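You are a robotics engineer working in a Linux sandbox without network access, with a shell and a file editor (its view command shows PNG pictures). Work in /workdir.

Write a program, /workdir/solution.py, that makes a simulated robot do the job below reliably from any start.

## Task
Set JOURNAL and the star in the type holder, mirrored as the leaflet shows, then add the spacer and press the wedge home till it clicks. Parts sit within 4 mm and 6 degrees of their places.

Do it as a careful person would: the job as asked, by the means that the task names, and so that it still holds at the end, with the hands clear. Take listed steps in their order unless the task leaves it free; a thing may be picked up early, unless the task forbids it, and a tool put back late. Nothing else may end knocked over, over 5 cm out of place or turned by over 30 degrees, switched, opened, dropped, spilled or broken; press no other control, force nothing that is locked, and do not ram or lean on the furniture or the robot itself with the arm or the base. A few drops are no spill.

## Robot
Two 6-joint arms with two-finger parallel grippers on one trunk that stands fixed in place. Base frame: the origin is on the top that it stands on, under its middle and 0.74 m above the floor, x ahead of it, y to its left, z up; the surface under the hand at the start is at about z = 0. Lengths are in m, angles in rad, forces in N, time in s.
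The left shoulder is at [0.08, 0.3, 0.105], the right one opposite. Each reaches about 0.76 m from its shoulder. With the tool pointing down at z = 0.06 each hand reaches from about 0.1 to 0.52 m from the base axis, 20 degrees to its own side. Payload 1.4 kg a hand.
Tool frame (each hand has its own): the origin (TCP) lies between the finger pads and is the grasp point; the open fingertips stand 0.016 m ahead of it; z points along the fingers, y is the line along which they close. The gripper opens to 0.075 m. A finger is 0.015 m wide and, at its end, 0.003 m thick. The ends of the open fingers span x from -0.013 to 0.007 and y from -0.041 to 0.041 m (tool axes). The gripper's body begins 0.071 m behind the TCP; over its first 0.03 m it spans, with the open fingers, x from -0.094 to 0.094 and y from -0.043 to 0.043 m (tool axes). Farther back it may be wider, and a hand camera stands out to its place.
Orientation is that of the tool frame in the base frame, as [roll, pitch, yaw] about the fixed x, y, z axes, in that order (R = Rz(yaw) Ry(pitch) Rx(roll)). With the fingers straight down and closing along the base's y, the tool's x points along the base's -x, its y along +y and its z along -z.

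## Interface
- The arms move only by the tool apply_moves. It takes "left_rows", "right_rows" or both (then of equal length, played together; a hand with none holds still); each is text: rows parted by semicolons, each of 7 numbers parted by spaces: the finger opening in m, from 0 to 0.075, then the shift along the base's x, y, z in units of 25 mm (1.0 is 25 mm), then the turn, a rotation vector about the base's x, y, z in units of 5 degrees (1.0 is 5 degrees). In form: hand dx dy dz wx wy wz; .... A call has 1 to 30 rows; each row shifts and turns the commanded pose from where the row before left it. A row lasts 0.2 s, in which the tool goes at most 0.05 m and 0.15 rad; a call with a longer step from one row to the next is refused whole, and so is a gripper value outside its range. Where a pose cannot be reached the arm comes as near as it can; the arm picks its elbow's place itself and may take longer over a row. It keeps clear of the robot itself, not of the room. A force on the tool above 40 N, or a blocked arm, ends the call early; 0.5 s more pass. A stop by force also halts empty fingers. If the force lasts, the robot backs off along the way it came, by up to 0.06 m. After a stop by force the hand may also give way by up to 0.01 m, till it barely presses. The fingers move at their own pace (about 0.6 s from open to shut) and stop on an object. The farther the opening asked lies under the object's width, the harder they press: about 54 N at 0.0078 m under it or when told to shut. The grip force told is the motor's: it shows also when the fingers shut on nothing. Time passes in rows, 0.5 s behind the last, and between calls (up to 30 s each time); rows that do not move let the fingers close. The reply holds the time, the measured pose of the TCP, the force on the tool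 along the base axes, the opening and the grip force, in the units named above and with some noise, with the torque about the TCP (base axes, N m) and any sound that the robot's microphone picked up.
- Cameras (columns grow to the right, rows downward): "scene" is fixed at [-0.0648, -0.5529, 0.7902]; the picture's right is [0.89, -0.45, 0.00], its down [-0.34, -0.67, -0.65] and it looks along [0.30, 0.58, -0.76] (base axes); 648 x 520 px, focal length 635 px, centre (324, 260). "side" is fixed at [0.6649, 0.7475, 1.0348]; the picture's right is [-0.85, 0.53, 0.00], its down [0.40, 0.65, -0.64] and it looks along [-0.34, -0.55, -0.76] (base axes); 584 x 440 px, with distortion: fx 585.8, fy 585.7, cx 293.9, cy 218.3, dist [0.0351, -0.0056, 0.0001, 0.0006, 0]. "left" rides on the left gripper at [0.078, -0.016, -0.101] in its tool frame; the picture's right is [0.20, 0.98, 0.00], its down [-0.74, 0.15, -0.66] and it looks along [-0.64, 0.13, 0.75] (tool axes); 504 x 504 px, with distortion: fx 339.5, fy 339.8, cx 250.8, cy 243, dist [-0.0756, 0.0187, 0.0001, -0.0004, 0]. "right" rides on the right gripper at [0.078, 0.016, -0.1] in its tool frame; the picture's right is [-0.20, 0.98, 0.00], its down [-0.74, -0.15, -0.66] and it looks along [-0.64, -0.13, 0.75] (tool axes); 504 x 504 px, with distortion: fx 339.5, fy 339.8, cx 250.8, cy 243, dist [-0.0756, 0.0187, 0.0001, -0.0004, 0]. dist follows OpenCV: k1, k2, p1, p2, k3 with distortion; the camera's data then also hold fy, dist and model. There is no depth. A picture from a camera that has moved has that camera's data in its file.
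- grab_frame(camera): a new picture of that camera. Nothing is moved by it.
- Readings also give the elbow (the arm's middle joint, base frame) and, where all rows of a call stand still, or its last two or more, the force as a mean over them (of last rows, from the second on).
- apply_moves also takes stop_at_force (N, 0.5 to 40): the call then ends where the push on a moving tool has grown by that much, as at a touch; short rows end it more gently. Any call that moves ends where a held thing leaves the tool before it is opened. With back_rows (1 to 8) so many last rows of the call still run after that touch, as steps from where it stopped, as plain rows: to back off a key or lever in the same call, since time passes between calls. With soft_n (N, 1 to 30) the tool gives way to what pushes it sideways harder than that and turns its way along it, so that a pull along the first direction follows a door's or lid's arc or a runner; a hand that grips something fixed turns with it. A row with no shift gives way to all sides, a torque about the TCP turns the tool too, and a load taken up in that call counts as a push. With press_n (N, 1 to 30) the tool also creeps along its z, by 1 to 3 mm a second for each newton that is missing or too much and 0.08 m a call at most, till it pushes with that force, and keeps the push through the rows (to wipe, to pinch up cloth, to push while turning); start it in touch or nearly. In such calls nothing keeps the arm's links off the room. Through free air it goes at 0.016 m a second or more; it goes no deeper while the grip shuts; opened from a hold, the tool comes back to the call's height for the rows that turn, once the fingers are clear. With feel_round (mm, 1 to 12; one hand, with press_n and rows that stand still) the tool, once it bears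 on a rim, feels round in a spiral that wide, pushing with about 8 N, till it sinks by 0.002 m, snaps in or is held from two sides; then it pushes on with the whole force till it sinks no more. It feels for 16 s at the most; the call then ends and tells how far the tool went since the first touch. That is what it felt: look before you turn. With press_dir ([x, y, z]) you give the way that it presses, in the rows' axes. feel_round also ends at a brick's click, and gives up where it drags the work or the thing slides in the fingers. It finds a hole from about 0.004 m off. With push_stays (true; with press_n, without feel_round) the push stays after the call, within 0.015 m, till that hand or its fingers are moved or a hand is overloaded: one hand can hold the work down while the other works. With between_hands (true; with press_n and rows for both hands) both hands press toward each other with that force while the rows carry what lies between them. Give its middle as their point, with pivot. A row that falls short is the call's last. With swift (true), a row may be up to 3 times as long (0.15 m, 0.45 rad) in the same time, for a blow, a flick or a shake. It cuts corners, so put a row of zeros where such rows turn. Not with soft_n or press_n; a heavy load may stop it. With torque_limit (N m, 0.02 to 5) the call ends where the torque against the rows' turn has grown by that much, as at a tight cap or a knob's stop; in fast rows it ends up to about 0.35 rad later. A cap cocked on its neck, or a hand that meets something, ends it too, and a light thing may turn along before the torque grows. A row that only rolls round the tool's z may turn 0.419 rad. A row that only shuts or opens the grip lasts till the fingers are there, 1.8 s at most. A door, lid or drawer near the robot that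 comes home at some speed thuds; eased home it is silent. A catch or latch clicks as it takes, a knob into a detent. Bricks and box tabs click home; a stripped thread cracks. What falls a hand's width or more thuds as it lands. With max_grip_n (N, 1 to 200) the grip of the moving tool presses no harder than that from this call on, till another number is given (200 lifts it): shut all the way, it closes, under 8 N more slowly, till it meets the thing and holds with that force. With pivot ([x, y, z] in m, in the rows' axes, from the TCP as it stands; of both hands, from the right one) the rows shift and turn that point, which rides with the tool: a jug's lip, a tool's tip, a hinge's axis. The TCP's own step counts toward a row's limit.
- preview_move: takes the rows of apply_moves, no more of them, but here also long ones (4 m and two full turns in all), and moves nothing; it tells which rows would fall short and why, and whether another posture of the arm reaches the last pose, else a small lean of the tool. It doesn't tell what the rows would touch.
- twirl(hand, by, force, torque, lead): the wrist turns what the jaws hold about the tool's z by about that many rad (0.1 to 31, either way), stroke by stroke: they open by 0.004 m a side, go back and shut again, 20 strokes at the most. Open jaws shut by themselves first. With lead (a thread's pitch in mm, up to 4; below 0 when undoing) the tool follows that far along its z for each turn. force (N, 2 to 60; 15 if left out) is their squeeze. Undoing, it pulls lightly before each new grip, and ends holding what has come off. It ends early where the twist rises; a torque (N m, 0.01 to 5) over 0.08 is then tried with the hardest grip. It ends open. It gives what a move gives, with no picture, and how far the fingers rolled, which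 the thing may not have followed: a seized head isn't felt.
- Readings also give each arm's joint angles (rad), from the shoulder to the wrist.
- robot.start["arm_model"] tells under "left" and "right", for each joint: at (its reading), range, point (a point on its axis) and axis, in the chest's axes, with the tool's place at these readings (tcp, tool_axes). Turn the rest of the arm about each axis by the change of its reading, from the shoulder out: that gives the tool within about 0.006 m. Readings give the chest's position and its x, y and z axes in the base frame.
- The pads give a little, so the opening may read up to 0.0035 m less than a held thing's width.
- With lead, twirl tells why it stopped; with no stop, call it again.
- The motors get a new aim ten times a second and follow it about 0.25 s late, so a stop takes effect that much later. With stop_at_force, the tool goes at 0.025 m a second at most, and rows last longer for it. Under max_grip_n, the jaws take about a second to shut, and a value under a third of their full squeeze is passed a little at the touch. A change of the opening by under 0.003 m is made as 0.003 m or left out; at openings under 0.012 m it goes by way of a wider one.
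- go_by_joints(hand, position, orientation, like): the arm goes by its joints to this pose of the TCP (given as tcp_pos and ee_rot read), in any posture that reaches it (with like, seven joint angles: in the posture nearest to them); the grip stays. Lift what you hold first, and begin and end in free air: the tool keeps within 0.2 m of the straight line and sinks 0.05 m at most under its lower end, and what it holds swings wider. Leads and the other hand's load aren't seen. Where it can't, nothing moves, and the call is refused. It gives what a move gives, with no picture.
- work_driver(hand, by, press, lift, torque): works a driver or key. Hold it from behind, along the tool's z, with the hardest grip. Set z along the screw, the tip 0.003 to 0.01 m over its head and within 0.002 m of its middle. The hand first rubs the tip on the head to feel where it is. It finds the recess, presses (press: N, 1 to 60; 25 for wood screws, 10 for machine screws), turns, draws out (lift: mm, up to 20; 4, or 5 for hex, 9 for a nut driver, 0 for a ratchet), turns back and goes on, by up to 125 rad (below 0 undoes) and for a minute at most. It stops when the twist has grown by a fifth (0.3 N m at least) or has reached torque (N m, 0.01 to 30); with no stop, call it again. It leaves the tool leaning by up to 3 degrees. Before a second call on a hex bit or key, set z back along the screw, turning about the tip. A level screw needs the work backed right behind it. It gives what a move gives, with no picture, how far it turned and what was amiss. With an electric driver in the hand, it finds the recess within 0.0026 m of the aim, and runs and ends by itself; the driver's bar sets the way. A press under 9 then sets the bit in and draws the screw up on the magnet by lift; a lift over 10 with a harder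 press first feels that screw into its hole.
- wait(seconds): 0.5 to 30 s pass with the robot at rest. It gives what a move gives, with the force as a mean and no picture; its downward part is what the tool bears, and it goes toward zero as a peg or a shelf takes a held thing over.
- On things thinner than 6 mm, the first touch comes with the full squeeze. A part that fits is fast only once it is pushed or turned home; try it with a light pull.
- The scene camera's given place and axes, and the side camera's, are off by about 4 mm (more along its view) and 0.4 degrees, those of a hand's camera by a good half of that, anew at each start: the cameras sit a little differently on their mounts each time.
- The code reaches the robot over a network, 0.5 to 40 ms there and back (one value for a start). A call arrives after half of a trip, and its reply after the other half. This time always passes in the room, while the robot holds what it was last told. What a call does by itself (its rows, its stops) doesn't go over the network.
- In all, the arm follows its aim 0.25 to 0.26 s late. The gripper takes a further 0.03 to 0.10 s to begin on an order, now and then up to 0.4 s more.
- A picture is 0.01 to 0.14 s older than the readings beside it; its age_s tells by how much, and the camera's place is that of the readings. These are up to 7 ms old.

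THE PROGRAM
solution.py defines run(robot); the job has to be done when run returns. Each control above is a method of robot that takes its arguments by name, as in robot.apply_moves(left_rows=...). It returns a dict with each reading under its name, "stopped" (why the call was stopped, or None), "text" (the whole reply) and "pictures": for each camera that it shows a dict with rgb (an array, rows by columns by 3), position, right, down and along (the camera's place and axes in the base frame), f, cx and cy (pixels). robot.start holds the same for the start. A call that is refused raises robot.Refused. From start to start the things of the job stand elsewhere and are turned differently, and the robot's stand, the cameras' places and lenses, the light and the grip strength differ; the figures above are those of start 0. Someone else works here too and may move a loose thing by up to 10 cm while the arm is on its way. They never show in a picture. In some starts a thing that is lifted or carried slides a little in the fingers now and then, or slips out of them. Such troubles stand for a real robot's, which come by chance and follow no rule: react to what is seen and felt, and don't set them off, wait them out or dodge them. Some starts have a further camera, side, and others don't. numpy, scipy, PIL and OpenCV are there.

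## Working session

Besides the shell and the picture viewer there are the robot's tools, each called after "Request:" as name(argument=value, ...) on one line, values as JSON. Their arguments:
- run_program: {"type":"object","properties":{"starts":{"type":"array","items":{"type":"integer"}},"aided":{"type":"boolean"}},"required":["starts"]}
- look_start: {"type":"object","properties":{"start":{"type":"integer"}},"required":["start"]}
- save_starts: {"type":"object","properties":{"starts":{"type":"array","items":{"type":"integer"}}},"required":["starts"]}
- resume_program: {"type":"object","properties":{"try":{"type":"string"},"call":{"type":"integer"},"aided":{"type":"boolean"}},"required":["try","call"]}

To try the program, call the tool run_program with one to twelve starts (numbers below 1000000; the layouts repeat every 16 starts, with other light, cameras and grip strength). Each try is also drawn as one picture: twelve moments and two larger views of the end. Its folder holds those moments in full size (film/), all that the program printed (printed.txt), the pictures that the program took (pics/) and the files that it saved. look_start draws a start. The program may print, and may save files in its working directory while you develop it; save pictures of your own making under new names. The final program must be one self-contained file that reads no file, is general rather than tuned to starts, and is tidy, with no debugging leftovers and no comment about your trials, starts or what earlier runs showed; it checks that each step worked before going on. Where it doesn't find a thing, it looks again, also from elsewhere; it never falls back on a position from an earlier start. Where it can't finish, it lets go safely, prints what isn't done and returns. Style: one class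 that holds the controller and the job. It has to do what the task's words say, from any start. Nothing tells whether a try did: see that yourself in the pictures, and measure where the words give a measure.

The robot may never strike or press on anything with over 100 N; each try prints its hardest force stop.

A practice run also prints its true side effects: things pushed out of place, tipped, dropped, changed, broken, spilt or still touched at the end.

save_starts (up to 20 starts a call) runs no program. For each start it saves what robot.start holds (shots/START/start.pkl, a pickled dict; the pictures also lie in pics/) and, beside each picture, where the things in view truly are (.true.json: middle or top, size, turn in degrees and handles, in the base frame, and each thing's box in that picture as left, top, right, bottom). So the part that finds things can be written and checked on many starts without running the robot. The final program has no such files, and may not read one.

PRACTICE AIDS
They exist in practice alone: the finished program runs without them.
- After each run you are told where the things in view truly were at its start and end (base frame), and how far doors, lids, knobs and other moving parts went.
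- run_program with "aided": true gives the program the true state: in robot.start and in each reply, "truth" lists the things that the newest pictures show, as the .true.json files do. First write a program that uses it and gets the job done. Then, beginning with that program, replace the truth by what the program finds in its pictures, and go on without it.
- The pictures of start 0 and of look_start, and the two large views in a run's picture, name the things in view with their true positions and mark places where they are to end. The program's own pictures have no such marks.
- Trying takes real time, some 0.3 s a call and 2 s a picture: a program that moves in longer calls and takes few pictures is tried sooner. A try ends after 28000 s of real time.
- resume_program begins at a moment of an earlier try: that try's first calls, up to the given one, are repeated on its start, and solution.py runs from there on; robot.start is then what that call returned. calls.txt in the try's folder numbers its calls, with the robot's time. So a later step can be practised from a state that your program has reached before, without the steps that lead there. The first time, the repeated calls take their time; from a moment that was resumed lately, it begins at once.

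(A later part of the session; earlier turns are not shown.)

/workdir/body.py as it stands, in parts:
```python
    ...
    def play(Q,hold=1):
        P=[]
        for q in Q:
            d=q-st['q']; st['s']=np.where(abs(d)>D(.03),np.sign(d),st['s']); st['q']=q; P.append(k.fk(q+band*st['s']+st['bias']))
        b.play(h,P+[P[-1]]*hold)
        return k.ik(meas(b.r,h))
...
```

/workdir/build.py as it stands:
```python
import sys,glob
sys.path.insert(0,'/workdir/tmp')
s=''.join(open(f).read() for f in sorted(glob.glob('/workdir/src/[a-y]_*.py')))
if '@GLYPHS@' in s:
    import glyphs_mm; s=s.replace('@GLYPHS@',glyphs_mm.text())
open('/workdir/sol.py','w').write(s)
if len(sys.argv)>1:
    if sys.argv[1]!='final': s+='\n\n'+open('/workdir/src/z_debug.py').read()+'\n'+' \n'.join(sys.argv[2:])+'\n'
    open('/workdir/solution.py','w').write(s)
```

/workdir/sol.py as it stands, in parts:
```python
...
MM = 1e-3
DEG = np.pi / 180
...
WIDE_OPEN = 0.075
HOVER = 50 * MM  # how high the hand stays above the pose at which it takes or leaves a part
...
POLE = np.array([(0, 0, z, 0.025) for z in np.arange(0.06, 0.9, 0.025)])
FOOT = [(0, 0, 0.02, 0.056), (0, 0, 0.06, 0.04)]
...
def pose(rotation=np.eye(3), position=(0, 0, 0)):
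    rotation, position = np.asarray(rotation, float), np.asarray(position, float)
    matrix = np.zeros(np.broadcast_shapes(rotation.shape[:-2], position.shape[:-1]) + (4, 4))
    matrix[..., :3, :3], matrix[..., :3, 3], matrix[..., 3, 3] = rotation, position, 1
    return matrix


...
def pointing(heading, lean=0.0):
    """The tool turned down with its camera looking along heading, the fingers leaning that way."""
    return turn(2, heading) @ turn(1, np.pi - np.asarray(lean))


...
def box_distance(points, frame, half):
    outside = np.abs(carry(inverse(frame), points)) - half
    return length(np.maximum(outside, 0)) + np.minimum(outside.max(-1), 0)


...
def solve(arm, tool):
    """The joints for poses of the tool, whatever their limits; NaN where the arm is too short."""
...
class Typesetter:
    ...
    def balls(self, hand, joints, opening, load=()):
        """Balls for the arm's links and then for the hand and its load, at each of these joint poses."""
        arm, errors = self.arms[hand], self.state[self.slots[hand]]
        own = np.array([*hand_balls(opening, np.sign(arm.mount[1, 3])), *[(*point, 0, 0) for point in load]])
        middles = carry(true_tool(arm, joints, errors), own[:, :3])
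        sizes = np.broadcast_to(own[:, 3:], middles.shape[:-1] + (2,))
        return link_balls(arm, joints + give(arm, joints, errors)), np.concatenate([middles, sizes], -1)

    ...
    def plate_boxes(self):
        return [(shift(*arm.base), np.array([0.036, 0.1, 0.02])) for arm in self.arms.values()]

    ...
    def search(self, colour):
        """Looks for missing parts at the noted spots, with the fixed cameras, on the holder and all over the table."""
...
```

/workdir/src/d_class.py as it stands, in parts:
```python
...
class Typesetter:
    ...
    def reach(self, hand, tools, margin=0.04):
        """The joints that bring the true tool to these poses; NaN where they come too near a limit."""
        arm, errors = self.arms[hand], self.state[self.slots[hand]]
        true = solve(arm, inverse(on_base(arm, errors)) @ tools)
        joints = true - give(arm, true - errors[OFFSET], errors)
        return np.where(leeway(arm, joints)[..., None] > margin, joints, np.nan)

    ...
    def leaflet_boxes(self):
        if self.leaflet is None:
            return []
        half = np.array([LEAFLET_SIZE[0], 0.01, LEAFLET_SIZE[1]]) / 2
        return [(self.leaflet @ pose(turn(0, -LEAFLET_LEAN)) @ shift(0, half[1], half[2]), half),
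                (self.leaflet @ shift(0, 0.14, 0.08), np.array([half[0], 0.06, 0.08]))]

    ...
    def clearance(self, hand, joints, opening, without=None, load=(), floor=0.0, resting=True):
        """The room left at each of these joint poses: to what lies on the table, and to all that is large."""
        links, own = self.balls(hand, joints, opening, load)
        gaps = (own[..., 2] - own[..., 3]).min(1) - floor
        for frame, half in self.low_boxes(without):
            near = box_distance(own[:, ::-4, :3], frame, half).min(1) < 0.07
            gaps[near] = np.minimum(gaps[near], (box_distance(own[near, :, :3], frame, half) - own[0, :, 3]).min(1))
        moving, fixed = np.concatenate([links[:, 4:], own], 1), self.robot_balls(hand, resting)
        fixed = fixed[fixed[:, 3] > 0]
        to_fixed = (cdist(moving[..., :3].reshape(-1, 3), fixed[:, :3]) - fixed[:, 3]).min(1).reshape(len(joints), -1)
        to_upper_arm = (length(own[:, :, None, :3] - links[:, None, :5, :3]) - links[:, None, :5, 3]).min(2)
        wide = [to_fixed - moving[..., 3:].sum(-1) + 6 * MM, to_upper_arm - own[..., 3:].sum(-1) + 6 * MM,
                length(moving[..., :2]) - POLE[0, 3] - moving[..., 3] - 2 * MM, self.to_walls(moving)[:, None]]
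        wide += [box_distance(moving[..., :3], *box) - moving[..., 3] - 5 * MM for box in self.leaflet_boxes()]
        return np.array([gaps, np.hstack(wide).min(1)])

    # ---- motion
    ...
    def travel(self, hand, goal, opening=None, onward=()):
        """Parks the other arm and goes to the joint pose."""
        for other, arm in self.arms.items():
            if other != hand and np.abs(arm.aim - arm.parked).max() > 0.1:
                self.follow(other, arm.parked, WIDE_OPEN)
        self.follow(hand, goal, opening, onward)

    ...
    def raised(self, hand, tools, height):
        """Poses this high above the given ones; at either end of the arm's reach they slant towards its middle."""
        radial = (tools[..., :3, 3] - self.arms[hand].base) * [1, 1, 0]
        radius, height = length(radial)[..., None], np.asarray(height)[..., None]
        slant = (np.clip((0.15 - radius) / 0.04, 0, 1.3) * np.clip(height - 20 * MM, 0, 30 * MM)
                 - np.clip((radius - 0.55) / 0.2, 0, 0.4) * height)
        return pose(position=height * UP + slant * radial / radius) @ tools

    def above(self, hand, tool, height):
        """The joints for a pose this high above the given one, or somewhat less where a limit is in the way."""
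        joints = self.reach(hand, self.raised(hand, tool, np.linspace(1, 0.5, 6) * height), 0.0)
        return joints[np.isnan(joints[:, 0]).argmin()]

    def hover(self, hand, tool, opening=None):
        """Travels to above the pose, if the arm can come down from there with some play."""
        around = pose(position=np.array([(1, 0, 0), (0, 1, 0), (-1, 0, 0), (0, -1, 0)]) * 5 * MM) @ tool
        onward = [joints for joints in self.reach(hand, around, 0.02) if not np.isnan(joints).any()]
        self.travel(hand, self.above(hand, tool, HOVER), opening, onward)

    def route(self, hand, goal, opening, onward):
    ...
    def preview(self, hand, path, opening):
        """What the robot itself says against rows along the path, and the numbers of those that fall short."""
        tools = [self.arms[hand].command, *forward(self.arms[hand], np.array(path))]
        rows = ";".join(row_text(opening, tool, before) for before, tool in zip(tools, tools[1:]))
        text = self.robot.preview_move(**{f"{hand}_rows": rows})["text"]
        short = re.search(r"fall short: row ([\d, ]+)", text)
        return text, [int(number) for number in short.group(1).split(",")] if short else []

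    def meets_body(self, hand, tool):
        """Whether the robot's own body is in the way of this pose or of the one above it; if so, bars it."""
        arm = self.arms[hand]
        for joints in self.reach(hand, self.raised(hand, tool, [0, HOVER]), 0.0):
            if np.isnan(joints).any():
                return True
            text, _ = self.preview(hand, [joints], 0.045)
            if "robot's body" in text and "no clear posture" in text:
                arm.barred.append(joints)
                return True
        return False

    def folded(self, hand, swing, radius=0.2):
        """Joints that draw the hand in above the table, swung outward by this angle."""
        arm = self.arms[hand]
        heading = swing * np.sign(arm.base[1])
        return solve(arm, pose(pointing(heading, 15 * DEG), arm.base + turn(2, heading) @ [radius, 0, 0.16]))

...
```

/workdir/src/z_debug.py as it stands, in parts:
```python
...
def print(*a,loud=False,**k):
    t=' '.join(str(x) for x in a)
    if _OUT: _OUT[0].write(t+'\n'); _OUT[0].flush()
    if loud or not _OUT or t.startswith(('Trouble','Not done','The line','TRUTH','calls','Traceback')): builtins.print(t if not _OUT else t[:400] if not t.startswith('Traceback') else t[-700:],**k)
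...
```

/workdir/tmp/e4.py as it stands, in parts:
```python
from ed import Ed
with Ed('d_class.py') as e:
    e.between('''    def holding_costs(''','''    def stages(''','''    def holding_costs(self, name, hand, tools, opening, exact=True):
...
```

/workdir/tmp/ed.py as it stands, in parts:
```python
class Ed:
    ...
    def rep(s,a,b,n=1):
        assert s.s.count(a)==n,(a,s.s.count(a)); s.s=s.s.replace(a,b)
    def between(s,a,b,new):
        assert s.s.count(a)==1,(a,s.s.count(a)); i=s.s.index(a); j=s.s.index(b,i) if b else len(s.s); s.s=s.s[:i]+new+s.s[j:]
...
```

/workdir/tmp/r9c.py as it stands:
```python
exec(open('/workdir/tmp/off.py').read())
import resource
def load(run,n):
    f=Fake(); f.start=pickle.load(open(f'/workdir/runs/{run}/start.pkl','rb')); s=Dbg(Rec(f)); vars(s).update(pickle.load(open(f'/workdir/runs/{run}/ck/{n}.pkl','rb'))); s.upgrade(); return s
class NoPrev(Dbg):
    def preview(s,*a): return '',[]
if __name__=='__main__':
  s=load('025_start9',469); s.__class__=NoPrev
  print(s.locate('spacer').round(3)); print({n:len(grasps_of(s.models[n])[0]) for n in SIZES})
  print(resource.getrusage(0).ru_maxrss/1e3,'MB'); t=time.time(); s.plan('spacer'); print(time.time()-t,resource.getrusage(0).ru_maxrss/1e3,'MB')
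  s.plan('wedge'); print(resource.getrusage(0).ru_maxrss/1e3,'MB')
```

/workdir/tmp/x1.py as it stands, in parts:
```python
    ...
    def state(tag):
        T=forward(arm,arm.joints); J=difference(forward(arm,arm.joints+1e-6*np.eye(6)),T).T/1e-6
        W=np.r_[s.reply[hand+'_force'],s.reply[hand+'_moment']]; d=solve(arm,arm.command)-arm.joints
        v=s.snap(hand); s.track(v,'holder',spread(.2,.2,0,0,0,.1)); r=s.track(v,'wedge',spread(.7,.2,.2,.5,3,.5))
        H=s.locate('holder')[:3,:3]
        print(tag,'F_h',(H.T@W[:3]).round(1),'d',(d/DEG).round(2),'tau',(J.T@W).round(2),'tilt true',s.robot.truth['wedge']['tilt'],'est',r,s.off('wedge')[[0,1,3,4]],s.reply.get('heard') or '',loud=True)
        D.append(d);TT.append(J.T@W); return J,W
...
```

```bash
cd /workdir && cat > tmp/pb.py <<'EOF'
exec(open('/workdir/tmp/r9c.py').read().split("if __name__")[0])
import re
s=load('025_start9',469); s.state[:]=0
out=pickle.load(open('runs/028_start9/probe.pkl','rb'))
for hand,head,op,z,p0,d,text in out:
    m=re.search(r"fall short: row ([\d, ]+) \(row (\d+): ([^;]*); short by ([\d.]+) m",text)
    if op!=.02 or not m or m.group(2)!='4' or 'body' not in m.group(3): continue
    y=p0[1]+d[1]*(.15-float(m.group(4))); T=pose(pointing(head*DEG),(p0[0],y,z)); a=s.arms[hand]; q=solve(a,T)[None]
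    links,own=s.balls(hand,q,.075); mv=np.concatenate([links[:,4:],own],1)[0]
    groups=dict(foot=np.array(FOOT),base=np.array([(*arm.base[:2], z, 0.047) for arm in s.arms.values() for z in (0.03, 0.07, 0.11)]),pole=POLE,upper=links[0,:5,:4])
    r={}
    for k,f in groups.items():
        use=np.arange(len(mv)) if k!='upper' else np.arange(9,len(mv))
        g=(cdist(mv[use,:3],f[:,:3])-f[:,3]).min(1)-mv[use,3]-mv[use,4]; r[k]=(round(g.min()*1e3),int(use[g.argmin()])-9)
    g=np.min([box_distance(mv[:,:3],*b) for b in s.plate_boxes()],0)-mv[:,3]-mv[:,4]; r['plate']=(round(g.min()*1e3),int(g.argmin())-9)
    print(hand,head,z,p0[0],d[1],round(y*1e3),sorted(r.items(),key=lambda e:e[1])[:2])
EOF
python3 build.py; python3 tmp/pb.py
```

```text
right 90 0.02 0.1 -1 -135 [('upper', (9, 85)), ('foot', (13, 72))]
right 90 0.02 0.14 -1 -161 [('upper', (7, 85)), ('base', (13, 85))]
right 90 0.02 0.06 1 -125 [('foot', (-20, 81)), ('pole', (-13, 72))]
right 90 0.04 0.03 -1 -175 [('upper', (-7, 84)), ('plate', (3, 35))]
right 90 0.04 0.1 -1 -142 [('upper', (6, 85)), ('base', (20, 85))]
right 90 0.04 0.14 -1 -169 [('upper', (7, 85)), ('plate', (10, 1))]
right 90 0.04 0.06 1 -123 [('pole', (-15, 72)), ('foot', (-9, 81))]
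right 90 0.07 0.03 -1 -175 [('upper', (2, 84)), ('base', (22, 82))]
right 90 0.07 0.06 -1 -160 [('upper', (1, 84)), ('pole', (18, 72))]
right 90 0.07 0.1 -1 -160 [('upper', (1, 85)), ('base', (26, 83))]
right 90 0.07 0.14 -1 -232 [('upper', (-8, 31)), ('base', (3, 31))]
right 90 0.07 0.06 1 -94 [('pole', (-34, 72)), ('foot', (8, 72))]
right 90 0.07 0.02 1 -113 [('pole', (-32, 72)), ('foot', (7, 81))]
right 90 0.11 0.03 -1 -224 [('upper', (-4, 45)), ('base', (8, 45))]
right 90 0.11 0.06 -1 -201 [('upper', (-5, 84)), ('base', (37, 10))]
right 90 0.11 0.1 -1 -214 [('upper', (-9, 85)), ('base', (17, 10))]
right 90 0.11 0.14 -1 -244 [('upper', (-13, 11)), ('base', (-1, 16))]
right 90 0.11 0.02 1 -114 [('pole', (-33, 72)), ('foot', (46, 81))]
right 135 0.02 0.1 -1 -153 [('plate', (-3, 16)), ('foot', (20, 79))]
right 135 0.02 0.14 -1 -190 [('plate', (-11, 13)), ('upper', (5, 78))]
right 135 0.02 0.06 1 -131 [('foot', (-17, 79)), ('pole', (-8, 70))]
right 135 0.02 0.1 1 -82 [('foot', (-25, 80)), ('pole', (-17, 71))]
right 135 0.04 0.06 -1 -160 [('plate', (-8, 1)), ('foot', (17, 79))]
right 135 0.04 0.1 -1 -160 [('plate', (-8, 1)), ('upper', (21, 31))]
right 135 0.04 0.14 -1 -197 [('plate', (-2, 8)), ('upper', (0, 78))]
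right 135 0.04 0.06 1 -120 [('pole', (-19, 70)), ('foot', (-13, 79))]
right 135 0.04 0.1 1 -78 [('pole', (-20, 72)), ('foot', (-13, 81))]
right 135 0.07 0.06 -1 -164 [('plate', (19, 1)), ('upper', (21, 83))]
right 135 0.07 0.1 -1 -169 [('upper', (10, 31)), ('plate', (19, 0))]
right 135 0.07 0.14 -1 -225 [('upper', (-17, 34)), ('base', (-10, 31))]
right 135 0.07 0.06 1 -89 [('pole', (-39, 70)), ('foot', (6, 79))]
right 135 0.07 0.1 1 -52 [('pole', (-39, 81)), ('foot', (5, 81))]
right 135 0.11 0.06 -1 -207 [('upper', (-11, 11)), ('base', (1, 16))]
right 135 0.11 0.1 -1 -212 [('upper', (-19, 16)), ('base', (-8, 21))]
right 135 0.11 0.14 -1 -241 [('upper', (-17, 19)), ('base', (-8, 24))]
right 135 0.11 0.06 1 -77 [('pole', (-47, 71)), ('foot', (39, 57))]
right 180 0.02 0.0 -1 -214 [('upper', (-15, 78)), ('base', (-2, 31))]
right 180 0.02 0.03 -1 -156 [('plate', (-14, 11)), ('upper', (17, 78))]
right 180 0.02 0.06 -1 -147 [('plate', (-5, 16)), ('upper', (20, 78))]
right 180 0.02 0.1 -1 -147 [('plate', (-5, 19)), ('upper', (19, 75))]
right 180 0.02 0.14 -1 -155 [('plate', (4, 23)), ('upper', (12, 72))]
right 180 0.02 0.06 1 -111 [('foot', (6, 58)), ('pole', (14, 73))]
right 180 0.02 0.02 1 -119 [('foot', (2, 64)), ('pole', (21, 69))]
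right 180 0.02 0.1 1 -83 [('foot', (-17, 70)), ('pole', (-11, 70))]
right 180 0.04 0.0 -1 -209 [('upper', (-12, 78)), ('base', (1, 78))]
right 180 0.04 0.03 -1 -163 [('plate', (-11, 0)), ('upper', (10, 31))]
right 180 0.04 0.06 -1 -154 [('plate', (-8, 1)), ('upper', (14, 78))]
right 180 0.04 0.1 -1 -154 [('plate', (-8, 3)), ('upper', (13, 75))]
right 180 0.04 0.14 -1 -183 [('upper', (-15, 72)), ('base', (-4, 72))]
right 180 0.04 0.06 1 -107 [('foot', (9, 53)), ('pole', (10, 73))]
right 180 0.04 0.02 1 -119 [('foot', (9, 49)), ('pole', (20, 69))]
right 180 0.04 0.1 1 -80 [('pole', (-14, 70)), ('foot', (-6, 70))]
right 180 0.07 0.0 -1 -219 [('upper', (-15, 31)), ('base', (-4, 31))]
right 180 0.07 0.03 -1 -168 [('upper', (3, 31)), ('base', (15, 31))]
right 180 0.07 0.06 -1 -161 [('upper', (8, 31)), ('base', (18, 31))]
right 180 0.07 0.1 -1 -175 [('upper', (-6, 34)), ('base', (5, 34))]
right 180 0.07 0.14 -1 -189 [('upper', (-9, 72)), ('base', (-2, 72))]
right 180 0.07 0.06 1 -97 [('pole', (1, 73)), ('foot', (12, 58))]
right 180 0.07 0.02 1 -116 [('foot', (13, 38)), ('pole', (18, 69))]
right 180 0.07 0.1 1 -58 [('pole', (-32, 70)), ('foot', (9, 70))]
right 180 0.11 0.0 -1 -229 [('upper', (-15, 11)), ('base', (-2, 16))]
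right 180 0.11 0.03 -1 -212 [('upper', (-23, 11)), ('base', (-12, 21))]
right 180 0.11 0.06 -1 -206 [('upper', (-22, 19)), ('base', (-12, 21))]
right 180 0.11 0.06 1 -72 [('pole', (-24, 73)), ('foot', (16, 48))]
right 180 0.11 0.02 1 -110 [('pole', (12, 69)), ('foot', (24, 38))]
left 0 0.02 0.06 -1 -145 [('plate', (-3, 51)), ('pole', (10, -7))]
left 0 0.02 0.1 -1 -161 [('plate', (-18, 46)), ('pole', (24, -7))]
left 0 0.02 0.06 1 -20 [('pole', (-21, 87)), ('foot', (-15, 10))]
left 0 0.02 0.1 1 -7 [('pole', (-21, 85)), ('foot', (12, 83))]
left 0 0.04 0.06 -1 -153 [('plate', (-7, 36)), ('pole', (7, -7))]
left 0 0.04 0.1 -1 -168 [('plate', (-11, 35)), ('base', (20, 66))]
left 0 0.04 0.06 1 -20 [('pole', (-20, 87)), ('foot', (-15, 0))]
left 0 0.04 0.1 1 1 [('pole', (-19, 86)), ('foot', (29, 35))]
left 0 0.07 0.06 1 -15 [('pole', (-26, 87)), ('foot', (-4, 0))]
left 0 0.11 0.06 1 -10 [('pole', (-25, 87)), ('foot', (14, 0))]
```

```bash
cd /workdir/tmp && cat > e70.py <<'EOF'
from ed import Ed
with Ed('d_class.py') as e:
    e.rep('''        wide += [box_distance(moving[..., :3], *box) - moving[..., 3] - 5 * MM for box in self.leaflet_boxes()]
''','''        wide += [box_distance(moving[..., :3], *box) - moving[..., 3] - 5 * MM
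                 for box in self.leaflet_boxes() + self.plate_boxes()]
''')
    e.rep('''    def hover(self, hand, tool, opening=None):
        """Travels to above the pose, if the arm can come down from there with some play."""
        around = pose(position=np.array([(1, 0, 0), (0, 1, 0), (-1, 0, 0), (0, -1, 0)]) * 5 * MM) @ tool
        onward = [joints for joints in self.reach(hand, around, 0.02) if not np.isnan(joints).any()]
        self.travel(hand, self.above(hand, tool, HOVER), opening, onward)
''','''    def around(self, hand, tool, play):
        """The joints for poses this far to each side of the given one, where they are within the limits."""
        tools = pose(position=np.array([(1, 0, 0), (0, 1, 0), (-1, 0, 0), (0, -1, 0)]) * play) @ tool
        return [joints for joints in self.reach(hand, tools, 0.02) if not np.isnan(joints).any()]

    def hover(self, hand, tool, opening=None):
        """Travels to above the pose, if the arm can come down from there with some play."""
        self.travel(hand, self.above(hand, tool, HOVER), opening, self.around(hand, tool, 3 * MM))
''')
    e.between('''    def meets_body(self, hand, tool):''','''    def folded(''','''    def meets_body(self, hand, tool):
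        """Whether the robot's own body is in the way around this pose or above it; if so, bars the pose."""
        low, high = self.reach(hand, self.raised(hand, tool, [0, HOVER]), 0.0)
        if np.isnan([low, high]).any():
            return True
        for joints in [*self.around(hand, tool, 6 * MM), high]:
            text, _ = self.preview(hand, [joints], WIDE_OPEN)
            if "robot's body" in text and "no clear posture" in text:
                self.arms[hand].barred.append(low)
                return True
        return False

''')
EOF
python3 e70.py; cat ed.py; cd ..; python3 build.py dbg "Dbg.V=1" "Dbg.RESUME=('025_start9',469)"; grep -n "def meets_body" -A18 src/d_class.py
```

```text
class Ed:
    def __init__(s,f): s.f='/workdir/src/'+f; s.s=open(s.f).read()
    def rep(s,a,b,n=1):
        assert s.s.count(a)==n,(a,s.s.count(a)); s.s=s.s.replace(a,b)
    def between(s,a,b,new):
        assert s.s.count(a)==1,(a,s.s.count(a)); i=s.s.index(a); j=s.s.index(b,i) if b else len(s.s); s.s=s.s[:i]+new+s.s[j:]
    def __enter__(s): return s
    def __exit__(s,t,*a):
        if t is None: open(s.f,'w').write(s.s)
335:    def meets_body(self, hand, tool):
336-        """Whether the robot's own body is in the way around this pose or above it; if so, bars the pose."""
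337-        low, high = self.reach(hand, self.raised(hand, tool, [0, HOVER]), 0.0)
338-        if np.isnan([low, high]).any():
339-            return True
340-        for joints in [*self.around(hand, tool, 6 * MM), high]:
341-            text, _ = self.preview(hand, [joints], WIDE_OPEN)
342-            if "robot's body" in text and "no clear posture" in text:
343-                self.arms[hand].barred.append(low)
344-                return True
345-        return False
346-
347-    def folded(self, hand, swing, radius=0.2):
348-        """Joints that draw the hand in above the table, swung outward by this angle."""
349-        arm = self.arms[hand]
350-        heading = swing * np.sign(arm.base[1])
351-        return solve(arm, pose(pointing(heading, 15 * DEG), arm.base + turn(2, heading) @ [radius, 0, 0.16]))
352-
353-    def rise(self, hand, height=HOVER):
```

Request:
resume_program(try="025_start9", call=469, aided=true)

```text
start 9: the program ran to its end; ended at 581 s after 333 calls; force stops 0; side effects: none; picture: runs/029_start9/film.png
truly, at the start (base frame, m): type holder middle [0.282, 0.148, 0.012], turned -145.0 degrees; brass letter middle [-0.08, 0.038, 0.012], turned 60.0 degrees; brass letter middle [0.143, -0.192, 0.012], turned 100.0 degrees; brass letter middle [0.304, 0.505, 0.012], turned -67.0 degrees; brass letter middle [0.124, -0.028, 0.012], turned -120.0 degrees; brass letter middle [0.412, 0.521, 0.012], turned -147.0 degrees; brass letter middle [0.445, 0.34, 0.012], turned 13.0 degrees; brass letter middle [0.576, 0.297, 0.012], turned -35.0 degrees; brass star middle [0.488, 0.232, 0.012], turned 54.0 degrees; silver spacer middle [0.023, -0.15, 0.01], turned -70.0 degrees; red wedge middle [0.193, -0.091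, 0.008], turned -137.0 degrees; leaflet middle [0.57, 0.043, 0.133], turned -128.0 degrees
truly, at the end (base frame, m): type holder middle [0.282, 0.148, 0.012], turned -145.0 degrees; brass letter middle [0.175, 0.144, 0.026], turned -145.0 degrees; brass letter middle [0.19, 0.155, 0.026], turned 35.0 degrees; brass letter middle [0.207, 0.167, 0.026], turned -145.0 degrees; brass letter middle [0.223, 0.179, 0.026], turned -145.0 degrees; brass letter middle [0.24, 0.19, 0.026], turned -145.0 degrees; brass letter middle [0.258, 0.203, 0.026], turned -145.0 degrees; brass letter middle [0.274, 0.214, 0.026], turned -145.0 degrees; brass star middle [0.291, 0.226, 0.026], turned -145.0 degrees; silver spacer middle [0.307, 0.238, 0.024], turned 35.0 degrees; red wedge middle [0.32, 0.247, 0.029], turned 35.0 degrees
The line is set and the wedge has clicked home.
TRUTH J [0, 1, 0] y0 t0 | O [1, 0, 0] y-180 t0 | U [1, 0, 0] y0 t0 | R [1, 0, 0] y0 t0 | N [1, 1, 0] y0 t0 | A [2, 0, 0] y0 t0 | L [3, 0, 0] y0 t0 | star [3, 0, 0] y0 t0 | spacer [2, 0, 1] y-180 t0 | wedge [1, 0, 0] y-180 t0
calls 802 real 170 sim 581 MB 331
```

```bash
cd /workdir && python3 build.py dbg "Dbg.V=1" && df -h /workdir | tail -1 && du -sh runs
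```

```text
/dev/vda        252G  6.7G   75G   9% /
5.1G	runs
```

Request:
run_program(starts=[0,4,7,15,17,18], aided=true)

```text
start 0: the program ran to its end; ended at 862 s after 1442 calls; force stops 0; side effects: none; picture: runs/030_start0/film.png
truly, at the start (base frame, m): type holder middle [0.257, 0.054, 0.012], turned -92.0 degrees; brass letter middle [0.274, -0.348, 0.012], turned 154.0 degrees; brass letter middle [0.395, -0.204, 0.012], turned -131.0 degrees; brass letter middle [0.097, 0.151, 0.012], turned -86.0 degrees; brass letter middle [0.27, -0.106, 0.012], turned -58.0 degrees; brass letter middle [0.231, 0.29, 0.012], turned -155.0 degrees; brass letter middle [0.414, 0.325, 0.012], turned 175.0 degrees; brass letter middle [0.396, 0.077, 0.012], turned -102.0 degrees; brass star middle [0.207, 0.226, 0.012], turned 34.0 degrees; silver spacer middle [0.121, -0.18, 0.01], turned -124.0 degrees; red wedge middle [0.291, -0.281, 0.008], turned -13.0 degrees; leaflet middle [0.604, 0.085, 0.133], turned -84.0 degrees
truly, at the end (base frame, m): type holder middle [0.226, -0.007, 0.012], turned -92.0 degrees; brass letter middle [0.164, -0.093, 0.026], turned -92.0 degrees; brass letter middle [0.164, -0.075, 0.026], turned -92.0 degrees; brass letter middle [0.165, -0.053, 0.026], turned -92.0 degrees; brass letter middle [0.166, -0.034, 0.026], turned -92.0 degrees; brass letter middle [0.166, -0.014, 0.026], turned 88.0 degrees; brass letter middle [0.167, 0.008, 0.026], turned -92.0 degrees; brass letter middle [0.168, 0.029, 0.026], turned -92.0 degrees; brass star middle [0.169, 0.049, 0.026], turned -92.0 degrees; silver spacer middle [0.17, 0.068, 0.024], turned 88.0 degrees; red wedge middle [0.171, 0.084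, 0.029], turned -92.0 degrees
Trouble (set J): the holder isn't where it was
Trouble (put the part down): the right hand came down on something
The line is set and the wedge has clicked home.
TRUTH J [-2, 0, 0] y0 t0 | O [0, -1, 0] y0 t0 | U [-1, 0, 0] y0 t0 | R [0, 0, 0] y0 t0 | N [0, -1, 0] y-180 t0 | A [1, 0, 0] y0 t0 | L [0, 0, 0] y0 t0 | star [1, 0, 0] y0 t0 | spacer [1, 0, 1] y-180 t0 | wedge [0, 1, 0] y0 t0
calls 1442 real 870 sim 862 MB 337

start 4: the program ran to its end; ended at 596 s after 1316 calls; force stops 0; side effects: none; picture: runs/030_start4/film.png
truly, at the start (base frame, m): type holder middle [0.233, -0.086, 0.012], turned 147.0 degrees; brass letter middle [0.355, -0.344, 0.012], turned 107.0 degrees; brass letter middle [0.513, -0.312, 0.012], turned 3.0 degrees; brass letter middle [0.157, 0.342, 0.012], turned -153.0 degrees; brass letter middle [0.21, -0.323, 0.012], turned 163.0 degrees; brass letter middle [0.216, 0.204, 0.012], turned -89.0 degrees; brass letter middle [0.423, 0.095, 0.012], turned 128.0 degrees; brass letter middle [0.279, 0.238, 0.012], turned 105.0 degrees; brass star middle [0.464, 0.196, 0.012], turned 59.0 degrees; silver spacer middle [0.373, -0.281, 0.01], turned -89.0 degrees; red wedge middle [0.368, -0.398, 0.008], turned -179.0 degrees; leaflet middle [0.569, -0.059, 0.133], turned -87.0 degrees
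truly, at the end (base frame, m): type holder middle [0.233, -0.086, 0.012], turned 147.0 degrees; brass letter middle [0.189, 0.011, 0.026], turned 147.0 degrees; brass letter middle [0.205, 0.001, 0.026], turned 147.0 degrees; brass letter middle [0.223, -0.01, 0.026], turned 147.0 degrees; brass letter middle [0.239, -0.021, 0.026], turned 147.0 degrees; brass letter middle [0.256, -0.031, 0.026], turned -32.0 degrees; brass letter middle [0.275, -0.044, 0.026], turned 148.0 degrees; brass letter middle [0.292, -0.054, 0.026], turned 148.0 degrees; brass star middle [0.31, -0.065, 0.026], turned 148.0 degrees; silver spacer middle [0.326, -0.076, 0.024], turned 148.0 degrees; red wedge middle [0.339, -0.084, 0.029], turned 148.0 degrees
Trouble (set star): it slipped out
The line is set and the wedge has clicked home.
TRUTH J [0, 2, 0] y0 t0 | O [0, 1, 0] y0 t0 | U [1, 1, 0] y0 t0 | R [1, 1, 0] y0 t0 | N [2, 0, 0] y-179 t0 | A [1, 1, 0] y1 t0 | L [2, 0, 0] y1 t0 | star [2, -1, 0] y1 t0 | spacer [2, 0, 1] y1 t0 | wedge [1, 0, 0] y1 t0
calls 1316 real 655 sim 596 MB 316

start 7: the program ran to its end; ended at 549 s after 2132 calls; force stops 0; side effects: none; picture: runs/030_start7/film.png
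truly, at the start (base frame, m): type holder middle [0.352, -0.288, 0.012], turned -173.0 degrees; brass letter middle [0.213, -0.46, 0.012], turned 121.0 degrees; brass letter middle [0.411, -0.556, 0.012], turned -76.0 degrees; brass letter middle [0.372, -0.135, 0.012], turned 152.0 degrees; brass letter middle [0.294, -0.555, 0.012], turned 88.0 degrees; brass letter middle [0.148, -0.301, 0.012], turned -150.0 degrees; brass letter middle [0.276, 0.165, 0.012], turned -77.0 degrees; brass letter middle [0.275, -0.128, 0.012], turned 179.0 degrees; brass star middle [0.007, -0.159, 0.012], turned -30.0 degrees; silver spacer middle [0.35, -0.532, 0.01], turned -167.0 degrees; red wedge middle [0.109, -0.523, 0.008], turned 35.0 degrees
truly, at the end (base frame, m): type holder middle [0.352, -0.288, 0.012], turned -173.0 degrees; brass letter middle [0.256, -0.24, 0.026], turned -173.0 degrees; brass letter middle [0.275, -0.238, 0.026], turned 7.0 degrees; brass letter middle [0.296, -0.235, 0.026], turned -173.0 degrees; brass letter middle [0.315, -0.233, 0.026], turned -173.0 degrees; brass letter middle [0.335, -0.23, 0.026], turned 7.0 degrees; brass letter middle [0.358, -0.228, 0.026], turned -173.0 degrees; brass letter middle [0.378, -0.226, 0.026], turned -173.0 degrees; brass star middle [0.398, -0.224, 0.026], turned -173.0 degrees; silver spacer middle [0.417, -0.222, 0.024], turned -173.0 degrees; red wedge middle [0.433, -0.22, 0.029], turned -173.0 degrees
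Trouble (set A): it isn't where it was
The line is set and the wedge has clicked home.
TRUTH J [0, 0, 0] y0 t0 | O [0, 0, 0] y-180 t0 | U [0, 0, 0] y0 t0 | R [1, 0, 0] y0 t0 | N [1, -1, 0] y-180 t0 | A [0, 0, 0] y0 t0 | L [1, 1, 0] y0 t0 | star [1, 1, 0] y0 t0 | spacer [2, 1, 1] y0 t0 | wedge [0, 1, 0] y0 t0
calls 2132 real 658 sim 549 MB 380

start 15: the program ran to its end; ended at 592 s after 864 calls; force stops 0; side effects: none; picture: runs/030_start15/film.png
truly, at the start (base frame, m): type holder middle [0.372, -0.107, 0.012], turned -93.0 degrees; brass letter middle [0.195, -0.514, 0.012], turned 140.0 degrees; brass letter middle [0.272, -0.365, 0.012], turned -43.0 degrees; brass letter middle [0.379, 0.22, 0.012], turned -64.0 degrees; brass letter middle [0.235, 0.007, 0.012], turned -120.0 degrees; brass letter middle [0.326, 0.225, 0.012], turned 108.0 degrees; brass letter middle [0.273, 0.214, 0.012], turned 44.0 degrees; brass letter middle [0.344, 0.082, 0.012], turned -64.0 degrees; brass star middle [0.103, 0.02, 0.012], turned 71.0 degrees; silver spacer middle [0.281, -0.28, 0.01], turned -72.0 degrees; red wedge middle [0.122, -0.142, 0.008], turned -179.0 degrees; leaflet middle [0.639, 0.036, 0.133], turned -91.0 degrees
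truly, at the end (base frame, m): type holder middle [0.372, -0.107, 0.012], turned -93.0 degrees; brass letter middle [0.309, -0.193, 0.026], turned -93.0 degrees; brass letter middle [0.31, -0.175, 0.026], turned 87.0 degrees; brass letter middle [0.311, -0.153, 0.026], turned -93.0 degrees; brass letter middle [0.312, -0.134, 0.026], turned -93.0 degrees; brass letter middle [0.313, -0.114, 0.026], turned 87.0 degrees; brass letter middle [0.313, -0.092, 0.026], turned -93.0 degrees; brass letter middle [0.315, -0.072, 0.026], turned -93.0 degrees; brass star middle [0.316, -0.05, 0.026], turned -92.0 degrees; silver spacer middle [0.317, -0.031, 0.024], turned 88.0 degrees; red wedge middle [0.317, -0.016, 0.029], turned 88.0 degrees
Trouble (set J): it slipped out
The line is set and the wedge has clicked home.
TRUTH J [0, 1, 0] y0 t0 | O [1, 1, 0] y-180 t0 | U [0, 0, 0] y0 t0 | R [1, 0, 0] y0 t0 | N [1, 0, 0] y-180 t0 | A [2, -1, 0] y0 t0 | L [2, 0, 0] y0 t0 | star [1, 0, 0] y1 t0 | spacer [1, 0, 1] y-179 t0 | wedge [1, -1, 0] y-179 t0
calls 864 real 601 sim 592 MB 331

start 17: the program ran to its end; ended at 610 s after 1160 calls; force stops 0; side effects: none; picture: runs/030_start17/film.png
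truly, at the start (base frame, m): type holder middle [0.389, -0.043, 0.012], turned -92.0 degrees; brass letter middle [0.176, -0.139, 0.012], turned 116.0 degrees; brass letter middle [0.257, -0.126, 0.012], turned -172.0 degrees; brass letter middle [0.413, 0.213, 0.012], turned -14.0 degrees; brass letter middle [0.35, -0.279, 0.012], turned -106.0 degrees; brass letter middle [0.245, 0.062, 0.012], turned -13.0 degrees; brass letter middle [0.121, 0.001, 0.012], turned 30.0 degrees; brass letter middle [0.184, 0.15, 0.012], turned -111.0 degrees; brass star middle [0.263, 0.308, 0.012], turned -86.0 degrees; silver spacer middle [0.095, -0.442, 0.01], turned 100.0 degrees; red wedge middle [0.213, -0.473, 0.008], turned -118.0 degrees; leaflet middle [0.639, -0.005, 0.133], turned -91.0 degrees
truly, at the end (base frame, m): type holder middle [0.389, -0.043, 0.012], turned -92.0 degrees; brass letter middle [0.328, -0.131, 0.026], turned -92.0 degrees; brass letter middle [0.328, -0.112, 0.026], turned -92.0 degrees; brass letter middle [0.328, -0.09, 0.026], turned -92.0 degrees; brass letter middle [0.329, -0.071, 0.026], turned -92.0 degrees; brass letter middle [0.33, -0.051, 0.026], turned -92.0 degrees; brass letter middle [0.33, -0.029, 0.026], turned -92.0 degrees; brass letter middle [0.331, -0.008, 0.026], turned -92.0 degrees; brass star middle [0.332, 0.012, 0.026], turned -92.0 degrees; silver spacer middle [0.333, 0.032, 0.024], turned 88.0 degrees; red wedge middle [0.333, 0.047, 0.029], turned -91.0 degrees
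Trouble (set N): it slipped out
Trouble (set N): it isn't where it was
Trouble (set spacer): it slipped out
The line is set and the wedge has clicked home.
TRUTH J [0, 1, 0] y0 t0 | O [0, 0, 0] y0 t0 | U [0, 0, 0] y0 t0 | R [1, 0, 0] y0 t0 | N [1, 0, 0] y0 t0 | A [2, 0, 0] y0 t0 | L [1, 0, 0] y0 t0 | star [2, 0, 0] y0 t0 | spacer [1, 0, 1] y-180 t0 | wedge [1, 0, 0] y1 t0
calls 1160 real 630 sim 610 MB 360

start 18: the program ran to its end; ended at 620 s after 1712 calls; force stops 0; side effects: none; picture: runs/030_start18/film.png
truly, at the start (base frame, m): type holder middle [0.324, 0.1, 0.012], turned -90.0 degrees; brass letter middle [0.14, 0.081, 0.012], turned -71.0 degrees; brass letter middle [0.109, -0.17, 0.012], turned 155.0 degrees; brass letter middle [0.318, 0.277, 0.012], turned 4.0 degrees; brass letter middle [0.23, -0.186, 0.012], turned 79.0 degrees; brass letter middle [0.135, 0.319, 0.012], turned 138.0 degrees; brass letter middle [0.232, 0.398, 0.012], turned -100.0 degrees; brass letter middle [0.204, 0.329, 0.012], turned -4.0 degrees; brass star middle [0.156, 0.443, 0.012], turned 17.0 degrees; silver spacer middle [0.19, -0.041, 0.01], turned 48.0 degrees; red wedge middle [0.453, -0.07, 0.008], turned -45.0 degrees
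truly, at the end (base frame, m): type holder middle [0.324, 0.1, 0.012], turned -90.0 degrees; brass letter middle [0.265, 0.011, 0.026], turned -90.0 degrees; brass letter middle [0.265, 0.029, 0.026], turned 90.0 degrees; brass letter middle [0.265, 0.051, 0.026], turned -90.0 degrees; brass letter middle [0.265, 0.07, 0.026], turned -90.0 degrees; brass letter middle [0.265, 0.09, 0.026], turned 90.0 degrees; brass letter middle [0.265, 0.113, 0.026], turned -90.0 degrees; brass letter middle [0.265, 0.133, 0.026], turned -90.0 degrees; brass star middle [0.265, 0.153, 0.026], turned -90.0 degrees; silver spacer middle [0.265, 0.173, 0.024], turned 89.0 degrees; red wedge middle [0.265, 0.188, 0.029], turned 90.0 degrees
Trouble (set U): it isn't where it was
Trouble (set N): it slipped out
The line is set and the wedge has clicked home.
TRUTH J [-1, 0, 0] y0 t0 | O [0, 0, 0] y-180 t0 | U [0, 0, 0] y0 t0 | R [1, 0, 0] y0 t0 | N [1, 0, 0] y-180 t0 | A [1, 0, 0] y0 t0 | L [1, 0, 0] y0 t0 | star [2, 0, 0] y0 t0 | spacer [1, 0, 1] y179 t0 | wedge [1, 0, 0] y-180 t0
calls 1712 real 715 sim 620 MB 325
```

```bash
cd /workdir && cut -c1-220 runs/030_start0/v.txt | head -120
```

```text
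#39 t47 survey done; outward [70, 70] vs truth [ -6.   3. -12.] -0 tilt 0/0 | vs truth [   2.    5. -133.] -0 tilt 0/0
#39 t47 -- end survey the table from 0
#39 t47  examine brass [0.268, -0.342]
#45 t58  identify [0.28, -0.353] J vs truth [ 2. -3. -0.] -0 tilt 0/0
#45 t58  examine brass [0.395, -0.22]
#48 t61  identify [0.392, -0.202] O vs truth [-1.  2. -0.] 180 tilt 0/0
#48 t61  examine brass [0.399, 0.077]
#51 t64   track holder None None
#51 t64  identify [0.383, 0.079] L vs truth [-10.   4.  -1.] -1 tilt 0/0
#51 t64  examine brass [0.4, 0.313]
#56 t72  identify [0.414, 0.317] A vs truth [ 2. -9. -0.] -0 tilt 0/0
#56 t72  examine brass [0.237, 0.289]
#59 t74   track holder None None
#59 t74  identify [0.23, 0.288] N vs truth [-1. -2. -0.] -1 tilt 0/0
#59 t74  examine brass [0.203, 0.228]
#62 t76  identify [0.207, 0.225] star vs truth [-1. -1. -0.] -2 tilt 0/0
#62 t76  examine brass [0.101, 0.15]
#65 t78  identify [0.094, 0.152] U vs truth [-3.  1. -0.] -2 tilt 0/0
#65 t78  examine brass [0.274, -0.108]
#68 t81   track holder None None
#68 t81   fuse l O sc 0.66 n229 odd 8 [-13.4  -0.3  -6.2  -0.1  -1.5   0.2] range -2.4%
#68 t81  identify [0.376, -0.216] O vs truth [-1. -4. -0.] -0 tilt 0/0
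#68 t81  identify [0.259, -0.111] R vs truth [-2. -3. -0.] -0 tilt 0/0
#68 t81 -- end find J from 39
#68 t81  examine red [0.283, -0.278]
#76 t94   decide True [('wedge', 0.91, 0.86), ('wedge', 0.91, 0.86), ('wedge', 0.85, 0.85), ('wedge', 0.85, 0.85)] ('vs truth [-1. -5.  0.] 55 tilt 90/90', 'table')
#76 t94 -- end find wedge from 68
#76 t94  examine grey [0.447, -0.329]
#79 t97  examine grey [0.206, -0.515]
#82 t100  examine grey [0.171, -0.52]
#85 t102  examine grey [0.233, -0.577]
#88 t104  examine grey [0.374, -0.711]
#91 t106  examine grey [0.394, 0.01]
#94 t112  examine grey [0.253, 0.126]
#97 t114   track holder False (0.24, 0.8, 608)
#103 t127   track holder False (0.17, 0.59, 494)
#103 t127  examine grey [0.144, 0.095]
#106 t129   track holder False (0.23, 1.0, 746)
#109 t134   track holder False (0.3, 0.7, 594)
#109 t134   decide False [('spacer', 0.53, 0.53), ('spacer', 0.51, 0.46)] 
#112 t141   track holder False (0.32, 0.97, 674)
#112 t141   decide False [('spacer', 0.55, 0.55), ('spacer', 0.43, 0.38)] 
#115 t144   track holder False (0.3, 1.0, 637)
#115 t144   decide False [('spacer', 0.46, 0.41), ('spacer', 0.41, 0.41)] 
#121 t158   track holder False (0.24, 0.64, 484)
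#121 t158   decide False [('spacer', 0.53, 0.53), ('spacer', 0.48, 0.43)] 
#121 t158  examine grey [0.136, 0.024]
#124 t161   track holder False (0.37, 0.44, 374)
#127 t166   track holder False (0.27, 1.0, 827)
#127 t166   decide False [('spacer', 0.48, 0.43), ('spacer', 0.43, 0.43)] 
#130 t172   track holder False (0.39, 0.75, 550)
#130 t172   decide False [('spacer', 0.54, 0.49), ('spacer', 0.34, 0.34)] 
#137 t189   track holder False (0.34, 0.64, 520)
#137 t189   decide False [('spacer', 0.49, 0.44), ('spacer', 0.41, 0.41)] 
#140 t191   track holder False (0.34, 0.61, 510)
#140 t191   decide False [('spacer', 0.48, 0.43), ('spacer', 0.41, 0.41)] 
#140 t191  examine grey [0.141, -0.017]
#143 t194   track holder False (0.32, 0.44, 375)
#146 t200   track holder False (0.25, 0.73, 647)
#146 t200   decide False [('spacer', 0.54, 0.54), ('spacer', 0.51, 0.46)] 
#152 t213   track holder False (0.35, 0.9, 689)
#152 t213   decide False [('spacer', 0.54, 0.49), ('spacer', 0.47, 0.47)] 
#155 t219   track holder False (0.35, 1.0, 560)
#155 t219   decide False [('spacer', 0.55, 0.55), ('spacer', 0.52, 0.47)] 
#161 t232   track holder False (0.3, 0.48, 359)
#161 t232   decide False [('spacer', 0.51, 0.46), ('spacer', 0.45, 0.45)] 
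#161 t232  examine grey [0.193, -0.089]
#164 t235   track holder False (0.37, 0.41, 347)
#170 t248   track holder False (0.29, 0.81, 630)
#170 t248   decide False [('spacer', 0.33, 0.28), ('spacer', 0.31, 0.31)] 
#176 t261   track holder False (0.45, 0.36, 244)
#176 t261   decide False [('spacer', 0.53, 0.48), ('spacer', 0.25, 0.25)] 
#182 t274   track holder False (0.33, 0.52, 371)
#182 t274   decide False [('spacer', 0.52, 0.47), ('spacer', 0.32, 0.32)] 
#187 t285   track holder False (0.34, 0.33, 258)
#187 t285   decide False [('spacer', 0.48, 0.43), ('spacer', 0.36, 0.36)] 
#187 t285  examine grey [0.176, -0.104]
#190 t288   track holder False (0.17, 0.25, 218)
#190 t288  examine grey [0.116, -0.188]
#193 t290   track holder None None
#198 t301   track holder False (0.1, 1.0, 49)
#198 t301   decide True [('spacer', 0.73, 0.68), ('spacer', 0.68, 0.68)] ('vs truth [-1. -0. -0.] 179 tilt 0/0', 'table')
#198 t301 -- end find spacer from 76
#208 t301 plan J right holder lean 0 -> 0  tip [4. 0. 1.] camside 1.0  2.7s 10
#223 t319   track holder False (0.25, 1.0, 472)
#223 t319   track holder False (0.27, 1.0, 507)
Trouble (set J): the holder isn't where it was
#223 t319 -- end set J from 198
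Trouble (put the part down): the right hand came down on something
#230 t327 -- end put the part down from 223
#239 t338 -- end put the part down from 230
#266 t380 -- end find the holder from 239
#276 t380 plan J right holder lean -0 -> 0  tip [4.  0.  2.5] camside 1.0  4.0s 10
#290 t394   held J [-2.4  1.1 50.  -0.1  0.1 -0.8] F [-0.5, -1.6, -0.8]
#292 t395   held J [-3.4 -0.3 28.2  0.  -0.1  0.2] F [-0.3, 0.5, -0.6]
#294 t397   held J [-5.  -0.3 11.2 -0.  -0.   0.1] F [0.1, -0.3, 0.5]
#296 t398   held J [-3.6 -0.2  1.8  0.  -0.8  0.1] F [-1.5, -0.3, -1.0]
#299 t401   held J [-0.3  0.3  2.4  0.1  0.1 -0.3] F [-1.5, -1.1, -1.0]
#303 t405 SET J [0.8 0.  0.  0.  0.  0. ]
#303 t405 -- end set J from 266
#313 t405 plan O right holder lean -0 -> -0  tip [0. 0. 1.] camside 1.0  4.6s 10
#327 t420   held O [-4.5 -0.2 50.9 -0.2  0.3 -0.3] F [0.1, 1.0, -1.0]
#330 t423   held O [-3.5 -1.3 26.7 -0.  -0.4  0.2] F [-0.9, -0.8, -0.5]
#333 t425   held O [-4.  -0.2 10.9 -0.2 -0.2  0.1] F [-0.3, 0.1, -1.0]
#335 t427   held O [-3.6 -0.4  1.1 -0.1 -0.1  0.2] F [-0.5, -0.2, -0.6]
#338 t430   held O [ 0.7  0.2  1.5 -0.2 -0.2 -0.1] F [-1.0, 1.0, -1.5]
#342 t434 SET O [ 0.7  0.  -0.   0.   0.   0. ]
#342 t434 -- end set O from 303
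#352 t434 plan U right holder lean 22 -> 22  tip [-2.7  0.   3.8] camside 0.9  3.4s 10
#367 t449   held U [-6.2  0.3 52.7  0.1  0.6  0. ] F [0.5, 0.7, -0.1]
#369 t451   held U [-2.5  0.2 28.8  0.   0.2  0.1] F [-0.2, 0.1, -0.3]
#372 t454   held U [-3.6 -0.1 10.1 -0.2 -0.  -0.3] F [-0.9, -1.1, -1.3]
#374 t455   held U [-3.7  0.   0.6 -0.1 -0.3  0.1] F [0.4, -0.2, -0.9]
#377 t458   held U [0.4 0.1 1.4 0.  0.1 0.1] F [1.3, 0.2, -0.2]
#381 t462 SET U [ 0.8  0.  -0.   0.   0.   0. ]
#381 t462 -- end set U from 342
#391 t462 plan R right holder lean 8 -> 7  tip [0.1 0.  1. ] camside 1.0  3.2s 10
#404 t475   held R [-2.5  0.4 50.6 -0.3 -0.1 -0.4] F [-1.1, -2.3, -2.4]
#406 t476   held R [-3.7 -0.  27.6  0.1 -0.  -0.2] F [-0.1, 0.0, -1.3]
#408 t478   held R [-4.1  0.2 12.5  0.  -0.3  0. ] F [0.7, 0.1, -1.2]
```

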